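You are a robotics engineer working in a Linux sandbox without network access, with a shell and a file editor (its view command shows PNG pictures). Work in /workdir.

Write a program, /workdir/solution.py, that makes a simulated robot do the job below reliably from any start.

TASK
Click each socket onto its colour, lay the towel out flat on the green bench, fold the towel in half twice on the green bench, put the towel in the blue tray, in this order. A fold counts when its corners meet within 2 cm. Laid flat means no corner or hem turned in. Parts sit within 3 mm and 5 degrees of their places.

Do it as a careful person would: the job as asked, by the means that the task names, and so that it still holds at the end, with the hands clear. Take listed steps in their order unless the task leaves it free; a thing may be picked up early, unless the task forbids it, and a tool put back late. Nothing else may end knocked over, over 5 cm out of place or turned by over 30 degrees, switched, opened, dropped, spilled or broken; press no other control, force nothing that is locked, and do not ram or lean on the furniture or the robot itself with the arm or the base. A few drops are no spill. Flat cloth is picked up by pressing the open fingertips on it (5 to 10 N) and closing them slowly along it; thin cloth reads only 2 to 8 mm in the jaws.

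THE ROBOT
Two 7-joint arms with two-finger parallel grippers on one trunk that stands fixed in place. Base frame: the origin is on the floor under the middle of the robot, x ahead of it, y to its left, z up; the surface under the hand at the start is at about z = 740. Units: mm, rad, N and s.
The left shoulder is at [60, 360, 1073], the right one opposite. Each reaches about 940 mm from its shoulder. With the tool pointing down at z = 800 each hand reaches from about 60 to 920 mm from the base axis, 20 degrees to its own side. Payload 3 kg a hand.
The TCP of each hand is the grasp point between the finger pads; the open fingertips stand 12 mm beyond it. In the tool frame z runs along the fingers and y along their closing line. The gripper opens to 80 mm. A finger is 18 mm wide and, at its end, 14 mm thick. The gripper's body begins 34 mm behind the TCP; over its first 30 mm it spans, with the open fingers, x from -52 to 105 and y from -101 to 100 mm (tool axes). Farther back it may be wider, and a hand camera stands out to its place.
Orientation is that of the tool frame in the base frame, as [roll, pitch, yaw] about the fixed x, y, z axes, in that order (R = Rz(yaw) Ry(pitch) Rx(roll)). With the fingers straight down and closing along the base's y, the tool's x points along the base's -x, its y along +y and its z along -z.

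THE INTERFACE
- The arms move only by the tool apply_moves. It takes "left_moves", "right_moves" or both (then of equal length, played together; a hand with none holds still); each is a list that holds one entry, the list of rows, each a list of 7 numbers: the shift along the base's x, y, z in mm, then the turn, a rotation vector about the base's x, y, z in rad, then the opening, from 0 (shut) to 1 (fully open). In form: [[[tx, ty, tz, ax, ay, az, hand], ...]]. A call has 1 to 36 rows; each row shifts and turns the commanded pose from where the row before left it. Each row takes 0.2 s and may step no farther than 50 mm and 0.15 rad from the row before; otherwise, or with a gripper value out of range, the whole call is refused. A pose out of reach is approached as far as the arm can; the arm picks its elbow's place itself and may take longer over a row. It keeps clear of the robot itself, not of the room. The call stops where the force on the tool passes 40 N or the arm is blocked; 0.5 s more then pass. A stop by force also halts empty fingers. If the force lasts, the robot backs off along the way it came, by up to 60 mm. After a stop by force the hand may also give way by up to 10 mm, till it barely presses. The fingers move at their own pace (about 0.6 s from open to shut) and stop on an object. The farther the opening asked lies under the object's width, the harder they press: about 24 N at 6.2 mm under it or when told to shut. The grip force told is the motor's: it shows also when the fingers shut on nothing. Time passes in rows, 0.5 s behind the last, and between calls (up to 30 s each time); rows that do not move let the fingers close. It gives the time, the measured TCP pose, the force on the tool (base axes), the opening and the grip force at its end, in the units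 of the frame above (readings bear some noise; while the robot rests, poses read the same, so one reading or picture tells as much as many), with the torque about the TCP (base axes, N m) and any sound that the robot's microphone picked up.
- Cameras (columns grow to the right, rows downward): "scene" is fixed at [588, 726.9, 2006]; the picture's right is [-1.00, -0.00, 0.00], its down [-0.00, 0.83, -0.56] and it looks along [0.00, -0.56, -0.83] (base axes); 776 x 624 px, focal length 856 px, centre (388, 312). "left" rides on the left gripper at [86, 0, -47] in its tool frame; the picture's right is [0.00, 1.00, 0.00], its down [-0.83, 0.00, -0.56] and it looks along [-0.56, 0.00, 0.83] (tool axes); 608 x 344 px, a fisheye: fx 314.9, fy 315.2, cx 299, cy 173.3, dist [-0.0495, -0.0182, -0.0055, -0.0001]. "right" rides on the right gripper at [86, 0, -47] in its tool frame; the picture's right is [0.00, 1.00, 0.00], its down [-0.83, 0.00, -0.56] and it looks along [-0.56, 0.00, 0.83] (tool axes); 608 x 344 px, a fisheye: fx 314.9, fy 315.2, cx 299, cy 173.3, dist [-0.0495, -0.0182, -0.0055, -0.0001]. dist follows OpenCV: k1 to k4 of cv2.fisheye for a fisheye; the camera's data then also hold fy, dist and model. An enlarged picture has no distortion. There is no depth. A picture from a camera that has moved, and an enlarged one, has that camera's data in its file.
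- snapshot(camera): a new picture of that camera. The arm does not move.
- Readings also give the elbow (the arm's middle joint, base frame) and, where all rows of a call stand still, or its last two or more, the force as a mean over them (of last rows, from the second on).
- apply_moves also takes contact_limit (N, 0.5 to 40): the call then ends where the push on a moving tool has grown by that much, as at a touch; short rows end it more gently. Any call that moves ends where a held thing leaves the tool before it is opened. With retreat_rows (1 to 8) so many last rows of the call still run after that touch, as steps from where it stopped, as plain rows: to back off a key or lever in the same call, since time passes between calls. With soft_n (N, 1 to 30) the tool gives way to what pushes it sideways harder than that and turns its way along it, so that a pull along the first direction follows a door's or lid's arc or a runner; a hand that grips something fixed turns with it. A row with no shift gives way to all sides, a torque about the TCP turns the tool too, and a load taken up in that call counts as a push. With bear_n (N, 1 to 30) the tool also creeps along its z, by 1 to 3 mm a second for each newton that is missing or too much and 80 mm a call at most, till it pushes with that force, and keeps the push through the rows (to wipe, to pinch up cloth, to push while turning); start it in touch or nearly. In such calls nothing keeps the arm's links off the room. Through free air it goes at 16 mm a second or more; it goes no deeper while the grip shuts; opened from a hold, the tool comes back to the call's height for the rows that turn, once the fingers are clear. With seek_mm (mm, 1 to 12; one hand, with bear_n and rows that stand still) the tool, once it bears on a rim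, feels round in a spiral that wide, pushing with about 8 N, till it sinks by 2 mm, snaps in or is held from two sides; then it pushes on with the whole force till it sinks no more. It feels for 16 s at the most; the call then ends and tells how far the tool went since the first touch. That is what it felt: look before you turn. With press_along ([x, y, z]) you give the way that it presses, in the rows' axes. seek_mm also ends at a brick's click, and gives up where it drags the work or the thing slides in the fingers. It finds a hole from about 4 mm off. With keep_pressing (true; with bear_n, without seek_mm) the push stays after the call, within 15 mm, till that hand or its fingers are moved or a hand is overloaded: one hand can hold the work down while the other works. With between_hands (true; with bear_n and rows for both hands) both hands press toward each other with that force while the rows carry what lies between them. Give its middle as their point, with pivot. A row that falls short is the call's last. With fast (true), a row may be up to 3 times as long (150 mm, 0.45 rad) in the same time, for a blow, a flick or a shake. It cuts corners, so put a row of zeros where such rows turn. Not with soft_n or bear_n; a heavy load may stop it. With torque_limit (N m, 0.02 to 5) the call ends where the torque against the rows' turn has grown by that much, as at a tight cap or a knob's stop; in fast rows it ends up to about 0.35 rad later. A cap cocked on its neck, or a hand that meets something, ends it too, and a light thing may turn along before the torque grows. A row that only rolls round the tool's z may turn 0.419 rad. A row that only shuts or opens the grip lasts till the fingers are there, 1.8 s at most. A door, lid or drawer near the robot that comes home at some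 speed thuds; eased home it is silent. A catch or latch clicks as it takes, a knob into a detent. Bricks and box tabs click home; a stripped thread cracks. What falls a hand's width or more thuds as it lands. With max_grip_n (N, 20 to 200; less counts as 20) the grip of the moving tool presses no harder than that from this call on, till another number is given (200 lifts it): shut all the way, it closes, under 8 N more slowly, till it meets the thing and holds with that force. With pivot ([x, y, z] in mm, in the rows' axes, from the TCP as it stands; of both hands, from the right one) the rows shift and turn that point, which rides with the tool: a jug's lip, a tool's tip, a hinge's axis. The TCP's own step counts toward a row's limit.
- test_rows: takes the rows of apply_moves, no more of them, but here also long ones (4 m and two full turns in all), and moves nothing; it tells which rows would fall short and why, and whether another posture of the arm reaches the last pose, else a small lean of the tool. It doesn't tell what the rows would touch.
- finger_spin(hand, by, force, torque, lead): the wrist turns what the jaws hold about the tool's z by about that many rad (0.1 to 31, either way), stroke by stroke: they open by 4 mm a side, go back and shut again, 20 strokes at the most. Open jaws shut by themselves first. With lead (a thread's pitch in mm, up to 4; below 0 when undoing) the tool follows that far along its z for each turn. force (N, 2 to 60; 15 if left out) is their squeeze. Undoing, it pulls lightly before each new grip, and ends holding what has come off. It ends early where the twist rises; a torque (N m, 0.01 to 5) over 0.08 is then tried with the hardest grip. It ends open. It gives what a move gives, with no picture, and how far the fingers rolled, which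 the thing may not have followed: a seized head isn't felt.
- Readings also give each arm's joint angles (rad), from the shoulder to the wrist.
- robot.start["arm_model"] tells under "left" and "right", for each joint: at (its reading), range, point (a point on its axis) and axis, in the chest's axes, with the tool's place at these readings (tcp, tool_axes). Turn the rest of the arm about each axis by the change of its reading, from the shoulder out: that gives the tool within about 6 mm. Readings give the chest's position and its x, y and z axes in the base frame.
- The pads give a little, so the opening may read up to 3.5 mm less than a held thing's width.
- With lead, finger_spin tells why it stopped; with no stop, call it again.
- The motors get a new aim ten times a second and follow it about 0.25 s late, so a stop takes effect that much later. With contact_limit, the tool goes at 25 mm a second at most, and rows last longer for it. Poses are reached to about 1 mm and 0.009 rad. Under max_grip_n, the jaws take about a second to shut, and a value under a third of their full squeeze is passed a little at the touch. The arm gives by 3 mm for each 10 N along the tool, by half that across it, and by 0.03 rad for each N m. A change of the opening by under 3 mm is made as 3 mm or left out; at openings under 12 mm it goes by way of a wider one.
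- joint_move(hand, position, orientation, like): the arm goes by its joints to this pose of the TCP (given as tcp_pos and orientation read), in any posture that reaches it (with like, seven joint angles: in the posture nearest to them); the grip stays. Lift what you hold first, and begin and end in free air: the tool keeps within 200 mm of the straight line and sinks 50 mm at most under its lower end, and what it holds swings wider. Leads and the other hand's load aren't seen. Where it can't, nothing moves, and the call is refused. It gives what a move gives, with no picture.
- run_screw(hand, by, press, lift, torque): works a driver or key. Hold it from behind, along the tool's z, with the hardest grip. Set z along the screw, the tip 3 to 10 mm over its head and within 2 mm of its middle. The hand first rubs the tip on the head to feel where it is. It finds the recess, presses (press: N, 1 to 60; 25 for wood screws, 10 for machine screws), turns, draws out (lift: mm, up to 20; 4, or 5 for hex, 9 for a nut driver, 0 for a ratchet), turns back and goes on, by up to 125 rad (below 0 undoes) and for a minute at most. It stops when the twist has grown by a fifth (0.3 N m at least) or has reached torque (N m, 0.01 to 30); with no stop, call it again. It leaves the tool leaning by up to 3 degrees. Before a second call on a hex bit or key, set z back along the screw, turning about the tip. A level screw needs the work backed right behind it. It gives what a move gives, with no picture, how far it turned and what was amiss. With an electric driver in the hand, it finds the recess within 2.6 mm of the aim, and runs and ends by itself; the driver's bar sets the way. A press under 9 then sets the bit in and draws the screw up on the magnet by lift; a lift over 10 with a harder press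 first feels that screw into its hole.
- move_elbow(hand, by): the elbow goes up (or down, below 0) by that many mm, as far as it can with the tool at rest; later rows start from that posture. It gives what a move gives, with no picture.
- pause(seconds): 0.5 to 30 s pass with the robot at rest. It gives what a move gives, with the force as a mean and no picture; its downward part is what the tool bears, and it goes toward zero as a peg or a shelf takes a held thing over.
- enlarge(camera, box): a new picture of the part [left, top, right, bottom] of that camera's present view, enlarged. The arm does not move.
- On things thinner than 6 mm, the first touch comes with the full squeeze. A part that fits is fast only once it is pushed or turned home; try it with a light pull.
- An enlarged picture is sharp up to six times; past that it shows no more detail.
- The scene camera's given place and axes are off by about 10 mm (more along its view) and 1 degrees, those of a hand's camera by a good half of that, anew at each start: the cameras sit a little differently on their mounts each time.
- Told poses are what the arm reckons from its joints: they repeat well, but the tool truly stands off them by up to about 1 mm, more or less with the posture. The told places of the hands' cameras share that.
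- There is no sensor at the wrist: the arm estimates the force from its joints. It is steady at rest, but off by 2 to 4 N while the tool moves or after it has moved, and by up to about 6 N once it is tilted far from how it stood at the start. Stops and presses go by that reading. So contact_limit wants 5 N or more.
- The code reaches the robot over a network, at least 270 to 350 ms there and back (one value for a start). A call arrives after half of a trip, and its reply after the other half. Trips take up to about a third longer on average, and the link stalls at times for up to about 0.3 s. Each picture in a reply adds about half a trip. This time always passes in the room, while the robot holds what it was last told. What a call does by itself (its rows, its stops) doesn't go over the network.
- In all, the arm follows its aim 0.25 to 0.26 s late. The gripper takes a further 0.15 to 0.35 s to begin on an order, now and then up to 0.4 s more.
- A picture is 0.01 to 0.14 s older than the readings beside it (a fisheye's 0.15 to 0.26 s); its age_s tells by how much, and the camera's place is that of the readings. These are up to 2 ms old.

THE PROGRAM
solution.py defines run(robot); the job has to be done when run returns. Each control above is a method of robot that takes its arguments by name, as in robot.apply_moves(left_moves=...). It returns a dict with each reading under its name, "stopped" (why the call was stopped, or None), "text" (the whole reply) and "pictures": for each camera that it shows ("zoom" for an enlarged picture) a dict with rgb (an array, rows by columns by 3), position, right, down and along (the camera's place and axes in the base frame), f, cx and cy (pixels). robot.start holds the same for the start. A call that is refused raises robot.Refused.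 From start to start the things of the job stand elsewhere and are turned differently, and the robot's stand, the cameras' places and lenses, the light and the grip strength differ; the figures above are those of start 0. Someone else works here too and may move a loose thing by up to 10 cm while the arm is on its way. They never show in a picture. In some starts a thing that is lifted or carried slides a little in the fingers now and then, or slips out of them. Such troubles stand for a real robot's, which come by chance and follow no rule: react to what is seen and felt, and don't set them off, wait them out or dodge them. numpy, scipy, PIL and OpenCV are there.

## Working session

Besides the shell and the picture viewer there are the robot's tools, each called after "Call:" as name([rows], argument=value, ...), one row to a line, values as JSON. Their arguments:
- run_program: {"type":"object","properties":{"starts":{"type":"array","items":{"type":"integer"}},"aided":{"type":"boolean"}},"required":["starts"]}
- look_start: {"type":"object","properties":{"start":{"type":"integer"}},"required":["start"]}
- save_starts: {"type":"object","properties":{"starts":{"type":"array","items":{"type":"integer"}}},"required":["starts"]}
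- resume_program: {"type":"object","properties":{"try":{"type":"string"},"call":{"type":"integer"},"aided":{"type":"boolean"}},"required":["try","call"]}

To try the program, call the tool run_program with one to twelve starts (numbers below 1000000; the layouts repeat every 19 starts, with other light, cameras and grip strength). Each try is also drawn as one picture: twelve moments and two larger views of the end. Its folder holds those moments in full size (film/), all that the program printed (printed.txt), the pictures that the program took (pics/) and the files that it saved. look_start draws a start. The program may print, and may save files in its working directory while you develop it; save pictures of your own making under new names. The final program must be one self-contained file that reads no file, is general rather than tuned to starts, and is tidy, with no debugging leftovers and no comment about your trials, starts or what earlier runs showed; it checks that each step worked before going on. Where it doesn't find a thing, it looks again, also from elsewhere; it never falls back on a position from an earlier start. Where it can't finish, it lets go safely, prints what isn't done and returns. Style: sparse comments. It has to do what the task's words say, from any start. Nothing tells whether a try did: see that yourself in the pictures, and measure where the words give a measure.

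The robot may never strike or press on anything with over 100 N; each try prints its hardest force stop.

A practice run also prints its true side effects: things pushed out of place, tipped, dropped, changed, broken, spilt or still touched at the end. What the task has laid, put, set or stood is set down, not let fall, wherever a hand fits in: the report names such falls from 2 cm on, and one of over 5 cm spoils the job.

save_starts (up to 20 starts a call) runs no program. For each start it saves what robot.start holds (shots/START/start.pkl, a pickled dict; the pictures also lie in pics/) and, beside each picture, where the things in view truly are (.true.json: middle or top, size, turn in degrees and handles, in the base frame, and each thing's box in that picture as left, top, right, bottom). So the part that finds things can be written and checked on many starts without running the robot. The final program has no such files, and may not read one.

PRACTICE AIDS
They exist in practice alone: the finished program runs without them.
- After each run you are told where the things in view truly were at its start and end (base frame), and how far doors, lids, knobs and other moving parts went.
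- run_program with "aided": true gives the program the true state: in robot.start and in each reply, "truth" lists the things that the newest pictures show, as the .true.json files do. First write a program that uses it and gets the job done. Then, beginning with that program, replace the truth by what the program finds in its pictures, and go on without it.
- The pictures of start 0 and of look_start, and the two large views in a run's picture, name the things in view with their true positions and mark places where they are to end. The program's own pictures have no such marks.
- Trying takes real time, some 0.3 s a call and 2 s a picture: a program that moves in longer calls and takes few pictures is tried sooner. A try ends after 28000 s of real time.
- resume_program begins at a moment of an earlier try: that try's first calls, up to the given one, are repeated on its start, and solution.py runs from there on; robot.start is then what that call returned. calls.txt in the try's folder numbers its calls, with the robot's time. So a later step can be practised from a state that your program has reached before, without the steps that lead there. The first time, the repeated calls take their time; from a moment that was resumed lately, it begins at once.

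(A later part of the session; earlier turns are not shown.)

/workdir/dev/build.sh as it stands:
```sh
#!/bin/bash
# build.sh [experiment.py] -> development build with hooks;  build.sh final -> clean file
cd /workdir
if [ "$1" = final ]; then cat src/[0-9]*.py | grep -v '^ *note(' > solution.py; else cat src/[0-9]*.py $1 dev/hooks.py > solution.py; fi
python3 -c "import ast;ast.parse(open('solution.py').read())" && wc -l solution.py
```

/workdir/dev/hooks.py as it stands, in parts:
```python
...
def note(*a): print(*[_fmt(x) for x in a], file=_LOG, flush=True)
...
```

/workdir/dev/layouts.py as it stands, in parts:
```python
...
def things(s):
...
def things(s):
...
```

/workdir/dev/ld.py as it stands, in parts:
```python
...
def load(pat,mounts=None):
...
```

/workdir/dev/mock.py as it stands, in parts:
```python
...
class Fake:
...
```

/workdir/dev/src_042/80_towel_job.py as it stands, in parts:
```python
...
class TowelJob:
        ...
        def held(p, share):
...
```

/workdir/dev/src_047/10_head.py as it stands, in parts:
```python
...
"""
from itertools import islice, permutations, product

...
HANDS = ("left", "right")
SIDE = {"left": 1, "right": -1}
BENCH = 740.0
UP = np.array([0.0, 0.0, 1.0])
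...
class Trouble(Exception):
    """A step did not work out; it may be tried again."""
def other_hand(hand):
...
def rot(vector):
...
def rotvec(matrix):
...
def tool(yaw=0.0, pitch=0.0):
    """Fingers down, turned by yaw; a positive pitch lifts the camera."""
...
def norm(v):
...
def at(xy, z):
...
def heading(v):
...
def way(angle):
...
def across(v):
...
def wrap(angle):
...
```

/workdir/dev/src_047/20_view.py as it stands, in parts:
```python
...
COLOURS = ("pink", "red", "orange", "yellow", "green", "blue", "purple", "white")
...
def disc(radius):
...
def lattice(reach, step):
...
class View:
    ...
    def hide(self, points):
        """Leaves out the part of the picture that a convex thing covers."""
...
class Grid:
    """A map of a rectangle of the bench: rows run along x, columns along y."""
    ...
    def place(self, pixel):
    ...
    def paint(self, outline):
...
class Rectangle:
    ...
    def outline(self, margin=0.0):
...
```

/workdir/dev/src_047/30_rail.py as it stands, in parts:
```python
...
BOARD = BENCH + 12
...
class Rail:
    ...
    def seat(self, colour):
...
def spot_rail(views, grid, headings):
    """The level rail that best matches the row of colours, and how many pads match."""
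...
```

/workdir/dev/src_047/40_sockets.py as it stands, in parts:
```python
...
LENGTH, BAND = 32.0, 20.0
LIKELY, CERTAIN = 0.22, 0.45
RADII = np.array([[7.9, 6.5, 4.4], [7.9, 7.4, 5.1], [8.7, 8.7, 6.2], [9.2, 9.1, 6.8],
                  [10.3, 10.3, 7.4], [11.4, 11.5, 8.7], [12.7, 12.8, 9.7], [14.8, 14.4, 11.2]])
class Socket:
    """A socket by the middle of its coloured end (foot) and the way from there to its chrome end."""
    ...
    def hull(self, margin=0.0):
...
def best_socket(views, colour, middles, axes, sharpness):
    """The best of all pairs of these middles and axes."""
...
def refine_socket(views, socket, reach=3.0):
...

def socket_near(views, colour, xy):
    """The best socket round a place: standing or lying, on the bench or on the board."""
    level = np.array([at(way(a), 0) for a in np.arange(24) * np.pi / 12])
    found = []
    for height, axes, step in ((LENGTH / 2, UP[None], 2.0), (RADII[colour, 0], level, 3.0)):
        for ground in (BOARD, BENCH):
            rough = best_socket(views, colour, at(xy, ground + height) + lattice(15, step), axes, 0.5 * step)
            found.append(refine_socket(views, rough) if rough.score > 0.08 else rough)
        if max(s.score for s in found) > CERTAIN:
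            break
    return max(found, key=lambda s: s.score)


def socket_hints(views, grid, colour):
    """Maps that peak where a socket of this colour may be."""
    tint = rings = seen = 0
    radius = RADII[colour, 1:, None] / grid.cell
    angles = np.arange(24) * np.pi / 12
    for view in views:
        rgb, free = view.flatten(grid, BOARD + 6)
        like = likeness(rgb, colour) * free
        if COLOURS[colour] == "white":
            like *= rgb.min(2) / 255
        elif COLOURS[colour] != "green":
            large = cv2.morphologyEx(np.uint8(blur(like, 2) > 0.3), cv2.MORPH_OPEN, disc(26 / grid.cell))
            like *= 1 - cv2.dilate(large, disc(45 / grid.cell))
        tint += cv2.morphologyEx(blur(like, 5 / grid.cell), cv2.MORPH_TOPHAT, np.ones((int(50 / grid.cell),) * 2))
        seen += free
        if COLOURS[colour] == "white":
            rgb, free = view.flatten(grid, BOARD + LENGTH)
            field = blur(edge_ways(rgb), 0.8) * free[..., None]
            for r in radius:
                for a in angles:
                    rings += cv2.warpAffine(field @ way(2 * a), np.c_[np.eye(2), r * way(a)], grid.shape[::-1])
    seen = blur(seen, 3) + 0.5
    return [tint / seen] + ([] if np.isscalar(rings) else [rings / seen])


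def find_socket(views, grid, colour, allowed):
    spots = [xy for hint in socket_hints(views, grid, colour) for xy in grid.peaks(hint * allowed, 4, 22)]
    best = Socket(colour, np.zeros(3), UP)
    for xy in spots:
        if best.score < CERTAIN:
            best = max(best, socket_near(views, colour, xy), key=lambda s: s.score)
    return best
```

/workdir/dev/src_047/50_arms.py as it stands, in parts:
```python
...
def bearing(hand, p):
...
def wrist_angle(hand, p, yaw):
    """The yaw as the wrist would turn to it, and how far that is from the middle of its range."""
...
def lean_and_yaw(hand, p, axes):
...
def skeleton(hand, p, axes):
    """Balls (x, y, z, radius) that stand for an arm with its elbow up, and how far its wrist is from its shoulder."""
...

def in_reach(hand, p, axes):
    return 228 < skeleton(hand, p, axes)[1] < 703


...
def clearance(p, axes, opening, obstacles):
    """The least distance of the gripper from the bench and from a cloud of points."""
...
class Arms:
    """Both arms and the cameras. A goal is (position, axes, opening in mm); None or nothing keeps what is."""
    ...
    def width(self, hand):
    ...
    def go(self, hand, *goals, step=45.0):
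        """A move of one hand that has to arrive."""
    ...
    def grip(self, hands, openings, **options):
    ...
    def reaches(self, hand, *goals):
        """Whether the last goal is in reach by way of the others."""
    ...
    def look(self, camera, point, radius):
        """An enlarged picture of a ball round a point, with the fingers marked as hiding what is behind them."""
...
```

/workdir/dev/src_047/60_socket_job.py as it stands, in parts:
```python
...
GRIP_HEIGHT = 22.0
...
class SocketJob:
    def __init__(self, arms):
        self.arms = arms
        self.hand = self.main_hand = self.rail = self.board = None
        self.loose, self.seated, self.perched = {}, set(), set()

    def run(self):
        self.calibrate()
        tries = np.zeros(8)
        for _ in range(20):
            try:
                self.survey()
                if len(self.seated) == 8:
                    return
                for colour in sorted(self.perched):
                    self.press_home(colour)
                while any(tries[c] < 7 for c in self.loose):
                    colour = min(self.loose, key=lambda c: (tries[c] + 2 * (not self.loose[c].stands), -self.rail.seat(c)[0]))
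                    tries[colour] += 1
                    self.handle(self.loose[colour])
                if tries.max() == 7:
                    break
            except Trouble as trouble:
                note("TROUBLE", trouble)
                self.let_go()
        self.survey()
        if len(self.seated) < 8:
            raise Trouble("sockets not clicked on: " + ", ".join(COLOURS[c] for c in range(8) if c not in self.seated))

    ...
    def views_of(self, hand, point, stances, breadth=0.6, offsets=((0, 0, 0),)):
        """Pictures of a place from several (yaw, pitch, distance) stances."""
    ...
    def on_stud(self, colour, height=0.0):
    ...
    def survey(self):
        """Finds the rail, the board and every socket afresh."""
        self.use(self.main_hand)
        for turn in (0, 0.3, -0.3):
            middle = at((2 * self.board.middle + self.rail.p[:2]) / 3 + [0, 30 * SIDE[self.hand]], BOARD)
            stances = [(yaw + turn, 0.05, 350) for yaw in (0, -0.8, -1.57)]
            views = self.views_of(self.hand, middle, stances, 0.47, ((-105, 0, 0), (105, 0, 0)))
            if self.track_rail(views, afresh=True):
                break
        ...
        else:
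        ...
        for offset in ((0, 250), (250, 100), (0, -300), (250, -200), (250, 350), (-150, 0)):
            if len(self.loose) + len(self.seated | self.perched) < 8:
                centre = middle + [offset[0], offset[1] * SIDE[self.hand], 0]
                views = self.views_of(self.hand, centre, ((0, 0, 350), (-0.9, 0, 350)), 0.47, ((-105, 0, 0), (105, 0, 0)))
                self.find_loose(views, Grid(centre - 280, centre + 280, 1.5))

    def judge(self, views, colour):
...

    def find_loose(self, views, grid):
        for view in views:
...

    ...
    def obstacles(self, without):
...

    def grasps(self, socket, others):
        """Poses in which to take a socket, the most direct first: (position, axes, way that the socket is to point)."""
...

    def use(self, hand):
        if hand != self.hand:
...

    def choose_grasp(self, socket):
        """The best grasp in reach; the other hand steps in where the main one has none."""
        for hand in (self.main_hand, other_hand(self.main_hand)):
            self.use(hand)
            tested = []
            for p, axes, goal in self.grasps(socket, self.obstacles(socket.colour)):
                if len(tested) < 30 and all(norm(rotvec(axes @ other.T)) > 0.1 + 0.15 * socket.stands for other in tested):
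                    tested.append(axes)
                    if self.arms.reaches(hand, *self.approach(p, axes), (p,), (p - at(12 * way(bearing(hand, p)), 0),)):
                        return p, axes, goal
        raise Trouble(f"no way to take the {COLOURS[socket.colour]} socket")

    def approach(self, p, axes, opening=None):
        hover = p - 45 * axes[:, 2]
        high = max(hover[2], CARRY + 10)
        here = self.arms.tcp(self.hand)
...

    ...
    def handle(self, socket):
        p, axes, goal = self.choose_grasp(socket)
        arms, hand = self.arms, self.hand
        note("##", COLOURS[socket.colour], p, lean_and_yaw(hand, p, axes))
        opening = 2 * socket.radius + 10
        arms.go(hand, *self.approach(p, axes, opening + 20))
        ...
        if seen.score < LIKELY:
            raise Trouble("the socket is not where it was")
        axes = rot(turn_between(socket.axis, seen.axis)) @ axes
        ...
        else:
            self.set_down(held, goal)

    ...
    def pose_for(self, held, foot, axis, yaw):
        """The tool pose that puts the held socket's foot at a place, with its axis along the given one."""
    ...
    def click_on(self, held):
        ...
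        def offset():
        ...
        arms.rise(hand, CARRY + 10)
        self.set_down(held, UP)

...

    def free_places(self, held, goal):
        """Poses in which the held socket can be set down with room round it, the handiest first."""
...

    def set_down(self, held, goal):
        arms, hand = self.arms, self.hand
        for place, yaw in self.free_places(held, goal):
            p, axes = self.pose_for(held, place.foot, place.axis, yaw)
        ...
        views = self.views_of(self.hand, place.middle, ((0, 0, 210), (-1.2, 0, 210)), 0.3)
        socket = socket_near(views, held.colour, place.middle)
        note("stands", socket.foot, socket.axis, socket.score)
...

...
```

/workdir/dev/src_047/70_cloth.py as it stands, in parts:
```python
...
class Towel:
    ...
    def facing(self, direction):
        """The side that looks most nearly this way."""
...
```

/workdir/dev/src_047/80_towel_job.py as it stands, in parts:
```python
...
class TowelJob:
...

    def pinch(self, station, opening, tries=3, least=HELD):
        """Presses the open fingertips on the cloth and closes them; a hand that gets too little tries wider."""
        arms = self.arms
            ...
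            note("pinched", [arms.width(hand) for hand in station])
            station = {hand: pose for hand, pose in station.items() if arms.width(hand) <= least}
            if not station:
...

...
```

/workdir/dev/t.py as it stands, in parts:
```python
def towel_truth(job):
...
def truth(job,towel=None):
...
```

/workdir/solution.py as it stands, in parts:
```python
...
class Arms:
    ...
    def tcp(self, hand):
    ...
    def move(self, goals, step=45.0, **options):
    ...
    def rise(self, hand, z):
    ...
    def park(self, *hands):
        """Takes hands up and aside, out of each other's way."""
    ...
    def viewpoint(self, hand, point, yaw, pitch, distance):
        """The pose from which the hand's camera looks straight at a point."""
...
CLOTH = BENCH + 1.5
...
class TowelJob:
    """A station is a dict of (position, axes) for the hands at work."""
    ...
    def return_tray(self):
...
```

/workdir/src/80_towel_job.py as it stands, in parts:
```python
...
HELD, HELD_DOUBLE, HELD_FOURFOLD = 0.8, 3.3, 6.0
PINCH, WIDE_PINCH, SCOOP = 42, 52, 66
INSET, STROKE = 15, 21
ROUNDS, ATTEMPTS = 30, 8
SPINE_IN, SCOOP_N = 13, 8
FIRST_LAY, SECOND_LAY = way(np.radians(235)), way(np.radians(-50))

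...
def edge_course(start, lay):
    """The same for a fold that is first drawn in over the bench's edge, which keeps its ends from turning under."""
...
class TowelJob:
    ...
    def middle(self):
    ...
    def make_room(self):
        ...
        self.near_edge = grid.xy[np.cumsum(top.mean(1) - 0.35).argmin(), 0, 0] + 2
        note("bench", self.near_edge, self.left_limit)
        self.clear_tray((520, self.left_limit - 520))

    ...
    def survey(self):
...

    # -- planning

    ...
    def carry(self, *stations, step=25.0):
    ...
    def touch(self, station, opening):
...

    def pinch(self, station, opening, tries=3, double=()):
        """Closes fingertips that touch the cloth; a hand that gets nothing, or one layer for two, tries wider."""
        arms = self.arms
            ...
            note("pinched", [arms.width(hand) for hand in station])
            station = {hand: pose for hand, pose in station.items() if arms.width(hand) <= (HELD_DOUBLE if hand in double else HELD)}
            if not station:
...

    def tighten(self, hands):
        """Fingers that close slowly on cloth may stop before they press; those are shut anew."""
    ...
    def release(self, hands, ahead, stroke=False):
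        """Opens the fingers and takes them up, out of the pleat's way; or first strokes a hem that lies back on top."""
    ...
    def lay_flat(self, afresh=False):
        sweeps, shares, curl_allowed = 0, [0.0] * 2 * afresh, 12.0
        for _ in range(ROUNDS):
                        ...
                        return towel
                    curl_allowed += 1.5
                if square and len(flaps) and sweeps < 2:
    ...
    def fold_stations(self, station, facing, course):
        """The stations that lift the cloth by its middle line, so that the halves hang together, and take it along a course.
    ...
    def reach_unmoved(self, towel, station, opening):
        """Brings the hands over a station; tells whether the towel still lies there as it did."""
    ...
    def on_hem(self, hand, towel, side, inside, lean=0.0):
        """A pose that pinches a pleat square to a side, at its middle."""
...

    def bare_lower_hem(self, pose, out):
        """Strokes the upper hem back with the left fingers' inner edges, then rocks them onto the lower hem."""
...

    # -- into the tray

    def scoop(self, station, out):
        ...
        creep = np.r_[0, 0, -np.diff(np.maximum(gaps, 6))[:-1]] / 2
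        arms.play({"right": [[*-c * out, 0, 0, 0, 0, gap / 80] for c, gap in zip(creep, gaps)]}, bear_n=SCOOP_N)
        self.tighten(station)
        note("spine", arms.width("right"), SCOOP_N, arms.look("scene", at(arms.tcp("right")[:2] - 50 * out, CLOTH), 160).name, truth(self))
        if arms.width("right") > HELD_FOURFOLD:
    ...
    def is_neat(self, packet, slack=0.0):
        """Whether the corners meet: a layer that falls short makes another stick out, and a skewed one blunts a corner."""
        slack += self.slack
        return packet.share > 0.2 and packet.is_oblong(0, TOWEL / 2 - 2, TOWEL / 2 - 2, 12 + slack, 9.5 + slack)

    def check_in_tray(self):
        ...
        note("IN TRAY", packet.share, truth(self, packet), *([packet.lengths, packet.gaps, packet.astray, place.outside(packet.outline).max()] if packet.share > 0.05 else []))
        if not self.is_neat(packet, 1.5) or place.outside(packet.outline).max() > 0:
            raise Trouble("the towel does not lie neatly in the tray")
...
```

```bash
cd /workdir; cp -r src dev/src_050; python3 - <<'E'
import re
def sub(f,a,b,n=1):
    s=open(f).read(); assert s.count(a)>=1,(f,a); assert n==0 or s.count(a)==n,(f,a,s.count(a)); open(f,'w').write(s.replace(a,b))
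f='src/40_sockets.py'
s=open(f).read()
a=s.index('def socket_near'); b=s.index('def socket_hints')
s=s[:a]+'''def socket_near(views, colour, xy, grounds):
    """The best socket round a place, on one of these levels: standing, lying or upside down."""
    level = np.array([at(way(a), 0) for a in np.arange(24) * np.pi / 12])
    found = []
    for height, axes, step in ((LENGTH / 2, UP[None], 2.0), (RADII[colour, 0], level, 3.0), (LENGTH / 2, -UP[None], 2.0)):
        for ground in grounds:
            rough = best_socket(views, colour, at(xy, ground + height) + lattice(15, step), axes, 0.5 * step)
            found.append(refine_socket(views, rough) if rough.score > 0.08 else rough)
        if max(s.score for s in found) > CERTAIN:
            break
    return max(found, key=lambda s: s.score)


'''+s[b:]
s=s[:s.index('def find_socket')].rstrip()+'\n'
open(f,'w').write(s)
sub(f,'''cv2.MORPH_OPEN, disc(26 / grid.cell))
            like *= 1 - cv2.dilate(large, disc(45 / grid.cell))''','''cv2.MORPH_OPEN, disc((RADII[colour, 0] + 8) / grid.cell))
            like *= 1 - cv2.dilate(large, disc(25 / grid.cell))''')
f='src/60_socket_job.py'
sub(f,'''        self.loose, self.seated, self.perched = {}, set(), set()

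    def run''','''        self.loose, self.seated, self.perched = {}, set(), set()
        self.mistaken = []

    def run''')
sub(f,'''                while any(tries[c] < 7 for c in self.loose):
                    colour = min(self.loose, key=lambda c: (tries[c] + 2 * (not self.loose[c].stands), -self.rail.seat(c)[0]))
                    tries[colour] += 1
                    self.handle(self.loose[colour])
                if tries.max() == 7:
                    break
''','''                while self.loose:
                    colour = min(self.loose, key=lambda c: (tries[c] + 2 * (not self.loose[c].stands), -self.rail.seat(c)[0]))
                    tries[colour] += 1
                    if tries[colour] > 14:
                        raise Trouble("a socket will not go on")
                    self.handle(self.loose[colour])
''')
sub(f,'''            if len(self.loose) + len(self.seated | self.perched) < 8:
                centre = middle + [offset[0], offset[1] * SIDE[self.hand], 0]
                views = self.views_of(self.hand, centre, ((0, 0, 350), (-0.9, 0, 350)), 0.47, ((-105, 0, 0), (105, 0, 0)))
                self.find_loose(views, Grid(centre - 280, centre + 280, 1.5))
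''','''            if self.missing():
                centre = middle + [offset[0], offset[1] * SIDE[self.hand], 0]
                views = self.views_of(self.hand, centre, ((0, 0, 350), (-0.9, 0, 350)), 0.47, ((-105, 0, 0), (105, 0, 0)))
                self.find_loose(views, Grid(centre - 280, centre + 280, 1.5))
        if self.missing():
            views = self.views_of(self.hand, self.rail.p, stances, 0.3, ((-85, 0, 0), (85, 0, 0)))
            self.hide_fitted(views)
            for colour in self.missing():
                self.pick_likeliest(views, colour, self.rail.place([[x, 0, 0] for x in range(-150, 151, 30)]), on_rail=True)

    def missing(self):
        return sorted(set(range(8)) - self.seated - self.perched - set(self.loose))
''')
s=open(f).read()
a=s.index('    def find_loose'); b=s.index('    # -- planning')
s=s[:a]+'''    def hide_fitted(self, views):
        for view in views:
            for colour in self.seated | self.perched:
                view.hide(self.on_stud(colour).hull(1))
            view.fields.clear()

    def find_loose(self, views, grid):
        for view in views:
            view.hide(self.rail.hull())
        self.hide_fitted(views)
        for colour in self.missing():
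            allowed = ~grid.paint(self.rail.outline(3))
            for socket in self.loose.values():
                allowed &= np.linalg.norm(grid.xy - socket.middle[:2], axis=2) > 20
            peaks = [grid.peaks(hint * allowed, 7, 25) for hint in socket_hints(views, grid, colour)]
            self.pick_likeliest(views, colour, [xy for rank in zip_longest(*peaks) for xy in rank if xy is not None])

    def pick_likeliest(self, views, colour, spots, on_rail=False):
        """Notes the best match round these spots; places that have proved wrong count for less."""
        best = Socket(colour, np.zeros(3), UP)
        for xy in spots:
            if best.score < CERTAIN:
                socket = socket_near(views, colour, xy, [xy[2]] if on_rail else self.grounds(xy))
                doubts = sum(s.colour == colour and norm(s.middle - socket.middle) < 25 for s in self.mistaken)
                socket.score -= 0.08 * (not socket.stands) + 0.1 * min(doubts, 2)
                best = max(best, socket, key=lambda s: s.score)
        note("found", COLOURS[colour], best.foot, best.axis, best.score, on_rail)
        if best.score > LIKELY:
            self.loose[colour] = best

    def grounds(self, xy):
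        outside = self.board.outside(xy)
        return [BOARD] * int(outside < 20) + [BENCH] * int(outside > -20)

'''+s[b:]
a=s.index('    def grasps'); b=s.index('    def use(')
s=s[:a]+'''    def grasps(self, hand, socket, others, to_stand):
        """Poses in which to take a socket, the most direct first: so as to stand it up, or else to lay it elsewhere."""
        options = []
        if abs(socket.axis[2]) > 0.7:
            pitches = (0, 0.3, -0.3, 0.55, -0.55) if socket.stands else (-0.6,)
            for yaw, pitch, higher in product(np.arange(-np.pi, np.pi, 0.15), pitches, (0, 4) * bool(socket.stands == to_stand)):
                cost = 0.6 * abs(wrap(yaw + 0.3 * SIDE[hand])) + 0.3 * higher + 8 * abs(pitch) + 2 * (pitch != 0)
                options.append((cost, socket.middle + (GRIP_HEIGHT - LENGTH / 2 + higher) * UP, tool(yaw, pitch)))
        else:
            slanted = ((-0.6, 20, np.pi), (0.87, 27, 0), (-0.45, 22, np.pi), (0.75, 27, 0))
            steep = product((0, 0.3, -0.3), (16, 8, 24), (0, np.pi))
            for (pitch, along, turn), higher in product(slanted if to_stand else steep, (0, 2)):
                p = socket.foot + along * socket.axis + (max((17.0 if pitch else 14.5) - socket.radius, 0) + higher) * UP
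                options.append((len(options) * (1 if to_stand else 0.2), p, tool(heading(socket.axis) + turn, pitch)))
        rated = []
        for cost, p, axes in options:
            room = clearance(p, axes, 2 * socket.radius + 10, others[np.linalg.norm(others - p, axis=1) < 150])
            if room > 0 and wrist_angle(hand, p, lean_and_yaw(hand, p, axes)[3])[1] < 2.95:
                rated.append((cost + 2 * max(5 - room, 0), p, axes))
        return [option[1:] for option in sorted(rated, key=lambda option: option[0])]

'''+s[b:]
a=s.index('    def choose_grasp'); b=s.index('    def approach')
s=s[:a]+'''    def choose_grasp(self, socket):
        """The best grasp in reach; the other hand steps in where the main one has none."""
        others = self.obstacles(socket.colour)
        for to_stand, hand in product((True, False), (self.main_hand, other_hand(self.main_hand))):
            tested = []
            for p, axes in self.grasps(hand, socket, others, to_stand):
                if (len(tested) < 30 and all(norm(rotvec(axes @ other.T)) > 0.1 + 0.15 * socket.stands for other in tested)
                        and in_reach(hand, p, axes, -35)):
                    tested.append(axes)
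                    self.use(hand)
                    if self.arms.reaches(hand, *self.approach(p, axes), (p,), (p - at(12 * way(bearing(hand, p)), 0),)):
                        return p, axes, to_stand
        raise Trouble(f"no way to take the {COLOURS[socket.colour]} socket")

'''+s[b:]
a=s.index('    def free_places'); b=s.index('    def set_down')
s=s[:a]+'''    def free_places(self, held, to_stand):
        """Where and how turned the held socket can be set down with room to take it again, the handiest first."""
        others = self.obstacles(held.colour)
        tall = others[others[:, 2] > BOARD]
        main, side = self.main_hand, SIDE[self.main_hand]
        best = self.rail.p[:2] + [0, 110 * side]
        spots = Grid(self.board.middle - 200, self.board.middle + 200, 20.0).xy.reshape(-1, 2)
        spots = spots[(self.board.outside(spots) < -28) & (np.linalg.norm(spots - [60, 360 * side], axis=1) > 340)]
        room = np.array([np.linalg.norm(tall[:, :2] - xy, axis=1).min() for xy in spots])
        spots = spots[np.argsort(np.linalg.norm(spots - best, axis=1) + 10 * np.maximum(55 - room, 0))]

        def suits(place, yaw):
            return (np.linalg.norm(tall - place.middle, axis=1).min() > held.radius + 16
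                    and clearance(*self.pose_for(held, place.foot, place.axis, yaw), 2 * held.radius + 14, tall) > 6
                    and (to_stand or any(in_reach(main, *pose, 20) for pose in self.grasps(main, place, others, True)[:2])))

        yaws = [-0.8, -1.57, 0, -2.3, 0.8, 1.57, -3.1] if held.axis[0] < 0 else [0, -1.57, 1.57, -0.8, 0.8, -2.3, -3.1]
        for yaw in np.array(yaws) * SIDE[self.hand]:
            axis = UP if to_stand else at(-np.sign(held.axis[0]) * way(yaw), 0)
            places = (Socket(held.colour, at(xy, BOARD + (LENGTH / 2 if to_stand else held.radius)) - LENGTH / 2 * axis, axis)
                      for xy in spots)
            yield from ((place, yaw) for place in islice((place for place in places if suits(place, yaw)), 0, 12, 4))

'''+s[b:]
open(f,'w').write(s)
sub(f,'p, axes, goal = self.choose_grasp(socket)','p, axes, to_stand = self.choose_grasp(socket)')
sub(f,'lean_and_yaw(hand, p, axes))\n','lean_and_yaw(hand, p, axes), hand, to_stand)\n')
sub(f,'''            raise Trouble("the socket is not where it was")''','''            self.mistaken.append(socket)
            raise Trouble("the socket is not where it was")''')
sub(f,'self.set_down(held, goal)','self.set_down(held, to_stand)')
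sub(f,'self.set_down(held, UP)','self.set_down(held, True)')
sub(f,'def set_down(self, held, goal)','def set_down(self, held, to_stand)')
sub(f,'self.free_places(held, goal)','self.free_places(held, to_stand)')
sub(f,'socket_near(views, held.colour, place.middle)','socket_near(views, held.colour, place.middle, [BOARD])')
sub('src/50_arms.py','''def in_reach(hand, p, axes):
    return 228 < skeleton(hand, p, axes)[1] < 703''','''def in_reach(hand, p, axes, margin=0.0):
    return 228 + margin < skeleton(hand, p, axes)[1] < 703 - margin''')
sub('src/10_head.py','import islice, permutations, product','import islice, permutations, product, zip_longest')

f='src/80_towel_job.py'
sub(f,'''PINCH, WIDE_PINCH, SCOOP = 42, 52, 66
INSET, STROKE = 15, 21
ROUNDS, ATTEMPTS = 30, 8
SPINE_IN, SCOOP_N = 13, 8
''','''PINCH, WIDE_PINCH, SCOOP = 42, 52, 66
INSET, TENT = 15, 64
ROUNDS, ATTEMPTS = 30, 8
''')
sub(f,'bear_n=SCOOP_N','bear_n=9'); sub(f,'SCOOP_N, arms.look','SCOOP, arms.look')
s=open(f).read()
a=s.index('    def bare_lower_hem'); b=s.index('    # -- into the tray')
s=s[:a]+'''    def take_both_layers(self, station, out):
        """Lifts the strip's spine till both open hems arch up together, then closes on the arch clear of the bench."""
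        arms, spine, hem = self.arms, {"right": station["right"]}, station["left"][0]
        self.touch(spine, WIDE_PINCH + 4)
        self.pinch(spine, WIDE_PINCH + 4, least=HELD_DOUBLE)
        p, axes = station["right"]
        self.carry({"right": (p + at(11 * out, TENT), rot(at(-0.05 * across(out), 0)) @ axes)}, step=15)
        for above in (6, 2):
            arms.go("left", (at(hem, BENCH + 55), None, 76), (hem + 20 * UP,), (hem + above * UP,), step=15)
            note(arms.look("left", hem, 50).name)
            arms.grip(["left"], [*np.arange(76, 0, -8), 0, 0, 0])
            self.tighten(["left"])
            note("arch", arms.width("left"), TENT, arms.look("left", hem, 50).name)
            if arms.width("left") > HELD_DOUBLE:
                return
            arms.grip(["left"], [40, 76])
        raise Trouble("the fingers missed the lower layer")

    def fold_again(self, strip):
        for _ in range(3):
            spine = strip.facing(FIRST_LAY)
            station = {"left": self.on_hem("left", strip, spine + 2, 14, 0.2), "right": self.on_hem("right", strip, spine, 9, 0.06)}
            course = edge_course(np.array([self.near_edge - 38, self.middle[1] + 137]), SECOND_LAY)
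            stations = self.fold_stations(station, strip.normals[(spine + 1) % 4], course)
            note("## fold 2")
            if self.reach_unmoved(strip, station, WIDE_PINCH):
                self.take_both_layers(station, strip.normals[(spine + 2) % 4])
                self.carry(*stations[:9])
                note("hangs", [self.arms.width(hand) for hand in HANDS], self.arms.look("scene", at(course[1][0], 800), 200).name, truth(self))
                self.carry(*stations[9:], step=20)
                self.release(HANDS, SECOND_LAY)
                return self.survey()
            strip = self.survey()
        raise Trouble("the towel does not lie still")

'''+s[b:]
open(f,'w').write(s)
sub(f,'def pinch(self, station, opening, tries=3, double=()):','def pinch(self, station, opening, tries=3, least=HELD):')
sub(f,'a hand that gets nothing, or one layer for two, tries wider','a hand that gets too little tries wider')
sub(f,'<= (HELD_DOUBLE if hand in double else HELD)}','<= least}')
sub(f,'''        note("bench", self.near_edge, self.left_limit)
''','''        self.left_out.append(Rectangle((self.near_edge - 495, 0), 0, (500, 1500)).outline())
        note("bench", self.near_edge, self.left_limit)
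''')
sub(f,'[0.0] * 2 * afresh, 12.0','[0.0] * 2 * afresh, 14.0'); sub(f,'curl_allowed += 1.5','curl_allowed += 3')
sub(f,'12 + slack, 9.5 + slack','15 + slack, 12 + slack'); sub(f,'self.is_neat(packet, 1.5)','self.is_neat(packet, 0)')
E
cat dev/mock.py | head -60; cat dev/red.py | head -30
```

```text
exec(open('/workdir/dev/ld.py').read()); exec(open('/workdir/dev/xt.py').read())
sys.path.insert(0,'/workdir/dev'); import layouts
class Fake:
    class Refused(Exception): pass
    truth=None
    def __init__(s,n):
        s.start=pickle.load(open(f'/workdir/shots/{n}/start.pkl','rb')); s.now=dict(s.start); s.calls=0; s.rows=0; s.worst=999; s.verbose=False
    def apply_moves(s,**kw):
        s.calls+=1; now=dict(s.now); n=len(next(v for k,v in kw.items() if 'moves' in k)[0]); s.rows+=n
        assert 1<=n<=36
        P={h:[np.array(now[h+'_tcp_pos'],float),Rotation.from_euler('xyz',now[h+'_orientation']).as_matrix()] for h in HANDS}
        for i in range(n):
            for h in HANDS:
                if h+'_moves' in kw:
                    r=np.array(kw[h+'_moves'][0][i]); assert len(kw[h+'_moves'][0])==n and norm(r[:3])<=50 and norm(r[3:6])<=0.15 and 0<=r[6]<=1,r
                    P[h]=[P[h][0]+r[:3],rot(r[3:6])@P[h][1]]; now[h+'_gripper_width']=max(80*r[6],7.4); now[h+'_grip_force']=30
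                    if not 215<skeleton(h,*P[h])[1]<710 and sys._getframe(3).f_code.co_name not in ('travel','views_round'): print('   !reach',h,P[h][0],round(skeleton(h,*P[h])[1]),sys._getframe(3).f_code.co_name,sys._getframe(4).f_code.co_name)
            a=arms_apart(P)
            if a<20: print('   !apart',round(a),P['left'][0],P['right'][0],sys._getframe(3).f_code.co_name,sys._getframe(4).f_code.co_name)
            if kw.get('contact_limit')==5 and norm(P['left'][0]-P['right'][0])>290: break
        for h in HANDS:
            now[h+'_tcp_pos']=P[h][0].tolist(); now[h+'_orientation']=Rotation.from_matrix(P[h][1]).as_euler('xyz').tolist()
        now['stopped']=None; s.now=now; return now
    def pause(s,**k): return s.now
class Paint:
    name='x'
    def __init__(s,poly): s.poly=poly
    def flatten(s,grid,z):
        return np.where(grid.paint(s.poly)[...,None],[150.,40,40],[60.,110,70]),np.ones(grid.shape)
def painted(poly): return Towel([Paint(poly)]*2,np.mean(poly,0))
Towel.still_at=lambda *a:True
def make_job(n):
    d=layouts.things(n); arms=Arms(Fake(n)); arms.straighten=lambda h:None
    r=d['socket rail']; b=d['socket board']; t=d['blue tray']; g=d['green bench']
    rail=Rail(at(r['centre'],PAD_LEVEL),rot([0,0,np.radians(r['yaw']+90)])); board=Rectangle(b['centre'][:2],np.radians(b['yaw']+90),[170,90])
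    job=TowelJob(arms,rail,board); job.variant=0; job.near_edge=g['top'][0]-405-5
    job.tray.place=Rectangle([job.middle[0]+20,min(job.left_limit-645,t['centre'][1])],0,TRAY); job.tray.find=lambda xy:None
    job.check_unmoved=lambda *a:True; job.check_in_tray=lambda:None; arms.look=lambda *a:Paint(None)
    job.views_round0=job.views_round
    return job
exec(open('/workdir/dev/ld.py').read())
ims=[]
for run,mid in (('047_start380',(481,183)),('047_start393',(570,350))):
    vs=load(run+'/v01[7-9]*')+load(run+'/v02[0-2]*')
    t=[t for t in vs[-1].truth if 'red' in t['name']]; print(t)
    grid=Grid(np.array(mid)-330,np.array(mid)+330,1.5)
    h=socket_hints(vs,grid,1)[0]
    print(grid.peaks(h,8,22))
    ims+=[vs[2].flatten(grid,BOARD+6)[0],np.dstack([h/h.max()*255]*3)]
montage(ims,2,600)
```

```bash
cd /workdir; cat > dev/q.py <<'E'
exec(open('/workdir/dev/mock.py').read())
import re
def job_for(run):
    L=open(f'/workdir/runs/{run}/log.txt').read().split('\n')
    r=[l for l in L if l.startswith('rail ')][0]; p=np.array(eval(r.split()[1]))
    b=[l for l in L if l.startswith('board ')][1].split()
    n=int(run.split('start')[1])%19; d=layouts.things(n)
    j=SocketJob(Arms(Fake(n))); j.hand=j.main_hand='left'
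    vs=load(run+'/v01[5-9]*')+load(run+'/v020*')
    j.rail=spot_rail(vs,Grid(p-100,p+100,2.0),np.radians(np.arange(-20,20,1.0)))[0]
    sp=spot_rail(vs,Grid(p-100,p+100,2.0),np.radians(np.arange(0,360,1.0)))[0]; j.rail=sp
    j.board=Rectangle(eval(b[1]),np.radians(float(b[2])),[170,90])
    return j,vs
for run in ('047_start380','047_start381','047_start383','047_start393','047_start396','047_start398'):
    j,vs=job_for(run); t=time.time(); print(run,[os.path.basename(v.name) for v in vs[:1]],j.rail.p)
    mid=at((2*j.board.middle+j.rail.p[:2])/3+[0,30],BOARD)
    j.find_loose(vs,Grid(mid-330,mid+330,1.5)); print('cpu',time.time()-t)
    j.arms.reaches=lambda hand,*g: all(in_reach(hand,q[0],g[1][1]) for q in g[2:]); j.use=lambda h:setattr(j,'hand',h)
    for c,s in j.loose.items():
        if not s.stands:
            try:
                p,axes,st=j.choose_grasp(s); print('   grasp',COLOURS[c],j.hand,st,lean_and_yaw(j.hand,p,axes))
                held=Socket(c,(s.foot-p)@axes*[1,0,1],s.axis@axes); t=time.time()
                print('   places',[(pl.foot.round().tolist(),pl.axis.round(1).tolist(),y) for pl,y in islice(j.free_places(held,st),3)],time.time()-t)
            except Trouble as e: print('   ',e)
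E
ls runs/047_start380 | sed -n 14,26p | tr '\n' ' '; python3 dev/q.py 2>&1 | cut -c1-220
```

```text
v007_views_of.pkl v008_views_of.pkl v009_views_of.pkl v010_views_of.pkl v011_views_of.pkl v012_views_of.pkl v013_views_of.pkl v014_views_of.pkl v015_views_of.pkl v016_views_of.pkl v017_views_of.pkl v018_views_of.pkl v019_views_of.pkl 047_start380 ['v015_views_of.pkl'] [511.3 110.3 766. ]
found pink [442.15 175.25 752.  ] [0. 0. 1.] 0.6471530846893472 False
found red [524.9 250.5 752. ] [0. 0. 1.] 0.37420897180848667 False
found orange [348.65 238.   752.  ] [0. 0. 1.] 0.20263202879633005 False
found yellow [555.4  168.75 752.  ] [0. 0. 1.] 0.5844776886546276 False
found green [619.65 246.75 752.  ] [0. 0. 1.] 0.413074964357342 False
found blue [310.65 223.75 752.  ] [0. 0. 1.] 0.3174251007130187 False
found purple [370.9  182.75 752.  ] [0. 0. 1.] 0.38190679747041467 False
found white [301.27 282.54 754.8 ] [-0.07  1.    0.  ] 0.5857323684103117 False
cpu 12.298354864120483
   grasp white right False [ 0.   -0.    0.    1.64]
   places [([455.0, 222.0, 767.0], [0.7, 0.7, 0.0], np.float64(0.8)), ([395.0, 222.0, 767.0], [0.7, 0.7, 0.0], np.float64(0.8)), ([455.0, 202.0, 767.0], [0.7, 0.7, 0.0], np.float64(0.8))] 0.0541529655456543
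047_start381 ['v015_views_of.pkl'] [502.2  73.9 766. ]
found pink [379.55 154.9  752.  ] [0. 0. 1.] 0.47413596088584004 False
found red [472.3 164.9 752. ] [0. 0. 1.] 0.5251883239980106 False
found orange [291.44 241.95 748.7 ] [-0.26  0.97  0.  ] 0.5469748641866843 False
found yellow [485.3  236.15 752.  ] [0. 0. 1.] 0.6913110191402708 False
found green [598.8  257.15 752.  ] [0. 0. 1.] 0.6527521179748285 False
found blue [327.3  138.15 752.  ] [0. 0. 1.] 0.4660760010763907 False
found purple [559.8  174.15 752.  ] [0. 0. 1.] 0.7009078434460102 False
found white [426.3  161.15 752.  ] [0. 0. 1.] 0.6516815271415972 False
cpu 3.9907114505767822
   grasp orange right False [ 0.   -0.    0.    1.83]
   places [([568.0, 206.0, 761.0], [0.7, 0.7, 0.0], np.float64(0.8)), ([360.0, 182.0, 761.0], [0.0, 1.0, 0.0], np.float64(1.57)), ([460.0, 182.0, 761.0], [0.0, 1.0, 0.0], np.float64(1.57))] 0.08466482162475586
047_start383 ['v015_views_of.pkl'] [470.7 111.  766. ]
found pink [504.1  252.68 752.  ] [0. 0. 1.] 0.6419086997311824 False
found red [571.1  192.68 752.  ] [0. 0. 1.] 0.6633861072458602 False
found orange [288.94 202.61 748.7 ] [-0.91  0.41  0.  ] 0.4454954637417356 False
found yellow [441.6  226.68 752.  ] [0. 0. 1.] 0.4728410434309683 False
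found green [480.1  218.68 752.  ] [0. 0. 1.] 0.206381321315604 False
found blue [408.85 183.43 752.  ] [0. 0. 1.] 0.3796158934589696 False
found purple [309.6  252.43 752.  ] [0. 0. 1.] 0.37016197451046307 False
found white [372.35 242.43 752.  ] [0. 0. 1.] 0.6263851792906379 False
cpu 11.90712285041809
   grasp orange right True [-0.36 -0.79  0.    2.72]
   places [([345.0, 168.0, 752.0], [0.0, 0.0, 1.0], np.float64(0.8)), ([465.0, 168.0, 752.0], [0.0, 0.0, 1.0], np.float64(1.57)), ([545.0, 168.0, 752.0], [0.0, 0.0, 1.0], np.float64(1.57))] 0.019580602645874023
047_start393 ['v015_views_of.pkl'] [566.2 268.6 766. ]
found pink [472.43 329.83 752.  ] [0. 0. 1.] 0.46692426968218625 False
found red [580.18 315.58 752.  ] [0. 0. 1.] 0.3246492364169627 False
found orange [732.68 361.08 752.  ] [0. 0. 1.] 0.3849846094026528 False
found yellow [665.43 349.83 752.  ] [0. 0. 1.] 0.44417880291253237 False
found green [596.02 427.66 750.3 ] [-0.32  0.95  0.  ] 0.17155964572144666 False
found blue [547.18 407.08 752.  ] [0. 0. 1.] 0.4507158034253053 False
found purple [671.93 404.08 752.  ] [0. 0. 1.] 0.4187740324488761 False
found white [489.04 439.72 754.8 ] [-0.13  0.99  0.  ] 0.3580258594797572 False
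cpu 14.753231287002563
   grasp white left True [-0.59 -0.08  0.   -1.44]
   places [([423.0, 364.0, 752.0], [0.0, 0.0, 1.0], np.float64(1.57)), ([423.0, 364.0, 752.0], [0.0, 0.0, 1.0], np.float64(-3.1))] 0.054773569107055664
047_start396 ['v015_views_of.pkl'] [456.7 219.5 766. ]
found pink [379.63 307.4  752.  ] [0. 0. 1.] 0.32447995204004204 False
found red [607.88 269.4  752.  ] [0. 0. 1.] 0.300638620137157 False
found orange [326.63 363.65 752.  ] [0. 0. 1.] 0.18237544292281108 False
found yellow [608.13 311.65 752.  ] [0. 0. 1.] 0.3668598400917458 False
found green [542.13 289.65 752.  ] [0. 0. 1.] 0.2500286087670849 False
found blue [324.88 325.65 752.  ] [0. 0. 1.] 0.23854440941319802 False
found purple [420.38 291.15 752.  ] [0. 0. 1.] 0.34747029012773534 False
found white [515.63 354.65 752.  ] [0. 0. 1.] 0.4563600311389255 False
cpu 15.24398398399353
047_start398 ['v015_views_of.pkl'] [464.5 111.5 766. ]
found pink [561.83 190.07 752.  ] [0. 0. 1.] 0.5556717295960945 False
found red [629.83 241.82 752.  ] [0. 0. 1.] 0.4562835706725384 False
found orange [315.43 276.65 748.7 ] [-0.1  1.   0. ] 0.4186901706415658 False
found yellow [338.33 188.57 752.  ] [0. 0. 1.] 0.2856543568032114 False
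found green [516.33 232.32 752.  ] [0. 0. 1.] 0.2892143340703956 False
found blue [389.58 167.57 752.  ] [0. 0. 1.] 0.4356504464359768 False
found purple [485.58 181.07 752.  ] [0. 0. 1.] 0.6209639062305141 False
found white [427.08 245.07 752.  ] [0. 0. 1.] 0.5312886559659246 False
cpu 10.18638277053833
   grasp orange right False [ 0.   -0.    0.    1.67]
   places [([574.0, 217.0, 761.0], [0.7, 0.7, 0.0], np.float64(0.8)), ([554.0, 217.0, 761.0], [0.7, 0.7, 0.0], np.float64(0.8)), ([589.0, 189.0, 761.0], [1.0, -0.0, 0.0], np.float64(-0.0))] 0.06607794761657715
```

```bash
cd /workdir; python3 - <<'E'
def sub(f,a,b,n=1):
    s=open(f).read(); assert s.count(a)==n,(f,a,s.count(a)); open(f,'w').write(s.replace(a,b))
sub('src/40_sockets.py','''    for height, axes, step in ((LENGTH / 2, UP[None], 2.0), (RADII[colour, 0], level, 3.0), (LENGTH / 2, -UP[None], 2.0)):''',
'''    for height, axes, step, enough in ((LENGTH / 2, UP[None], 2.0, CERTAIN), (RADII[colour, 0], level, 3.0, LIKELY + 0.08),
                                       (LENGTH / 2, -UP[None], 2.0, 0)):''')
sub('src/40_sockets.py','found) > CERTAIN:','found) > enough:')
sub('src/60_socket_job.py','''        for xy in spots:
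            if best.score < CERTAIN:
''','''        for rank, xy in enumerate(spots):
            if best.score < (CERTAIN if rank < 4 or on_rail else LIKELY + 0.1):
''')
sub('src/60_socket_job.py','''        if abs(socket.axis[2]) > 0.7:
            pitches = (0, 0.3, -0.3, 0.55, -0.55) if socket.stands else (-0.6,)
            for yaw, pitch, higher in product(np.arange(-np.pi, np.pi, 0.15), pitches, (0, 4) * bool(socket.stands == to_stand)):
''','''        if abs(socket.axis[2]) > 0.7:
            if socket.stands != to_stand:
                return []
            pitches = (0, 0.3, -0.3, 0.55, -0.55) if socket.stands else (-0.6,)
            for yaw, pitch, higher in product(np.arange(-np.pi, np.pi, 0.15), pitches, (0, 4)):
''')
sub('dev/q.py',"load(run+'/v01[5-9]*')+load(run+'/v020*')","load(run+'/v01[7-9]*')+load(run+'/v02[0-2]*')")
E
python3 dev/q.py 2>&1 | grep -v places | cut -c1-120 | awk '/^found/{printf "%s %s; ", $2, substr($(NF-1),1,4); next} {print}'; python3 dev/dry.py 0 3 9 2>&1 | tail -20
```

```text
047_start380 ['v017_views_of.pkl'] [509.3 110.3 766. ]
pink 0.75; red 0.58; orange 0.41; yellow 0.68; green 0.68; blue 0.62; purple 0.47; white 0.60; cpu 3.5353100299835205
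   grasp white right False [ 0.   -0.    0.    1.64]
047_start381 ['v017_views_of.pkl'] [502.2  73.9 766. ]
pink 0.61; red 0.62; orange 0.52; yellow 0.69; green 0.71; blue 0.65; purple 0.72; white 0.63; cpu 3.159088134765625
   grasp orange right False [ 0.   -0.    0.    1.86]
047_start383 ['v017_views_of.pkl'] [470.7 111.  766. ]
pink 0.60; red 0.73; orange 0.53; yellow 0.51; green 0.21; blue 0.46; purple 0.41; white 0.67; cpu 5.913116693496704
   grasp orange right True [-0.34 -0.8   0.    2.74]
047_start393 ['v017_views_of.pkl'] [566.2 266.6 766. ]
pink 0.71; red 0.42; orange 0.72; yellow 0.70; green 0.41; blue 0.50; purple 0.69; white 0.45; cpu 4.5579774379730225
   grasp green left True [-0.57 -0.17  0.   -1.28]
   grasp white left True [-0.59 -0.1   0.   -1.41]
047_start396 ['v017_views_of.pkl'] [456.7 217.5 766. ]
pink 0.64; red 0.67; orange 0.36; yellow 0.68; green 0.46; blue 0.50; purple 0.58; white 0.67; cpu 3.7735800743103027
047_start398 ['v017_views_of.pkl'] [464.5 111.5 766. ]
pink 0.71; red 0.73; orange 0.49; yellow 0.51; green 0.40; blue 0.63; purple 0.70; white 0.59; cpu 3.561455249786377
   grasp orange right False [ 0.   -0.    0.    1.67]
layout 0 [ 540.  -186.6] 260.0 75 [ 560.  -569.6]
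   no sweep [352.98  18.4 ]
layout 3 [ 540. -182.] 260.0 80 [ 560. -565.]
layout 9 [ 540. -132.] 310.0 130 [ 560. -515.]
   no sweep [727.    72.99]
```

```bash
cd /workdir; cat > dev/x25.py <<'E'
HARD_CAP=1560; CAP=1300
class TimeUp(Exception): pass
_spread=TowelJob.spread
def _spread2(self,*a):
    if self.arms.now['clock']>CAP: raise TimeUp
    return _spread(self,*a)
TowelJob.spread=_spread2
_check=TowelJob.check_in_tray
def near_views(job,xy):
    arms=job.arms
    for yaw in (3.0,-1.7):
        p,axes=arms.viewpoint('right',at(xy,CLOTH+7),yaw,-0.1,160)
        arms.move({'right':[(at(arms.tcp('right'),BENCH+130),),(at(p,BENCH+130),axes,80),(p,)]}); arms.look('right',at(xy,CLOTH+7),55)
    arms.rise('right',BENCH+150)
def _check2(self):
    try: _check(self)
    finally:
        C=np.array(towel_truth(self)['own_corners'])
        if np.ptp(C,axis=0).max()<70: near_views(self,C.mean(0)[:2])
TowelJob.check_in_tray=_check2
def run(robot):
    global TENT,SCOOP
    k=int(round(robot.start['left_tcp_pos'][0]*10))
    TENT,SCOOP=(60,68)[k&1],(56,66)[k>>1&1]; note('VARIANT',TENT,SCOOP)
    arms=Arms(robot); sj=SocketJob(arms)
    try: sj.run(); note('SOCKETS done',arms.now['clock'])
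    except Trouble as e: note('SOCKETS FAILED',e); sj.use(sj.main_hand)
    job=TowelJob(arms,sj.rail,sj.board)
    try: job.run()
    except Trouble as e: note('FAILED',e)
    except TimeUp: note('TIME UP'); return
    job.return_tray(); arms.park(*HANDS); arms.look('scene',at(job.tray.place.middle,BENCH),250); note('END',truth(job))
E
cat dev/xt.py dev/x25.py > dev/t.py; dev/build.sh dev/t.py; python3 -m pyflakes solution.py 2>&1 | head
```

```text
2105 solution.py
python3.13: No module named pyflakes
```

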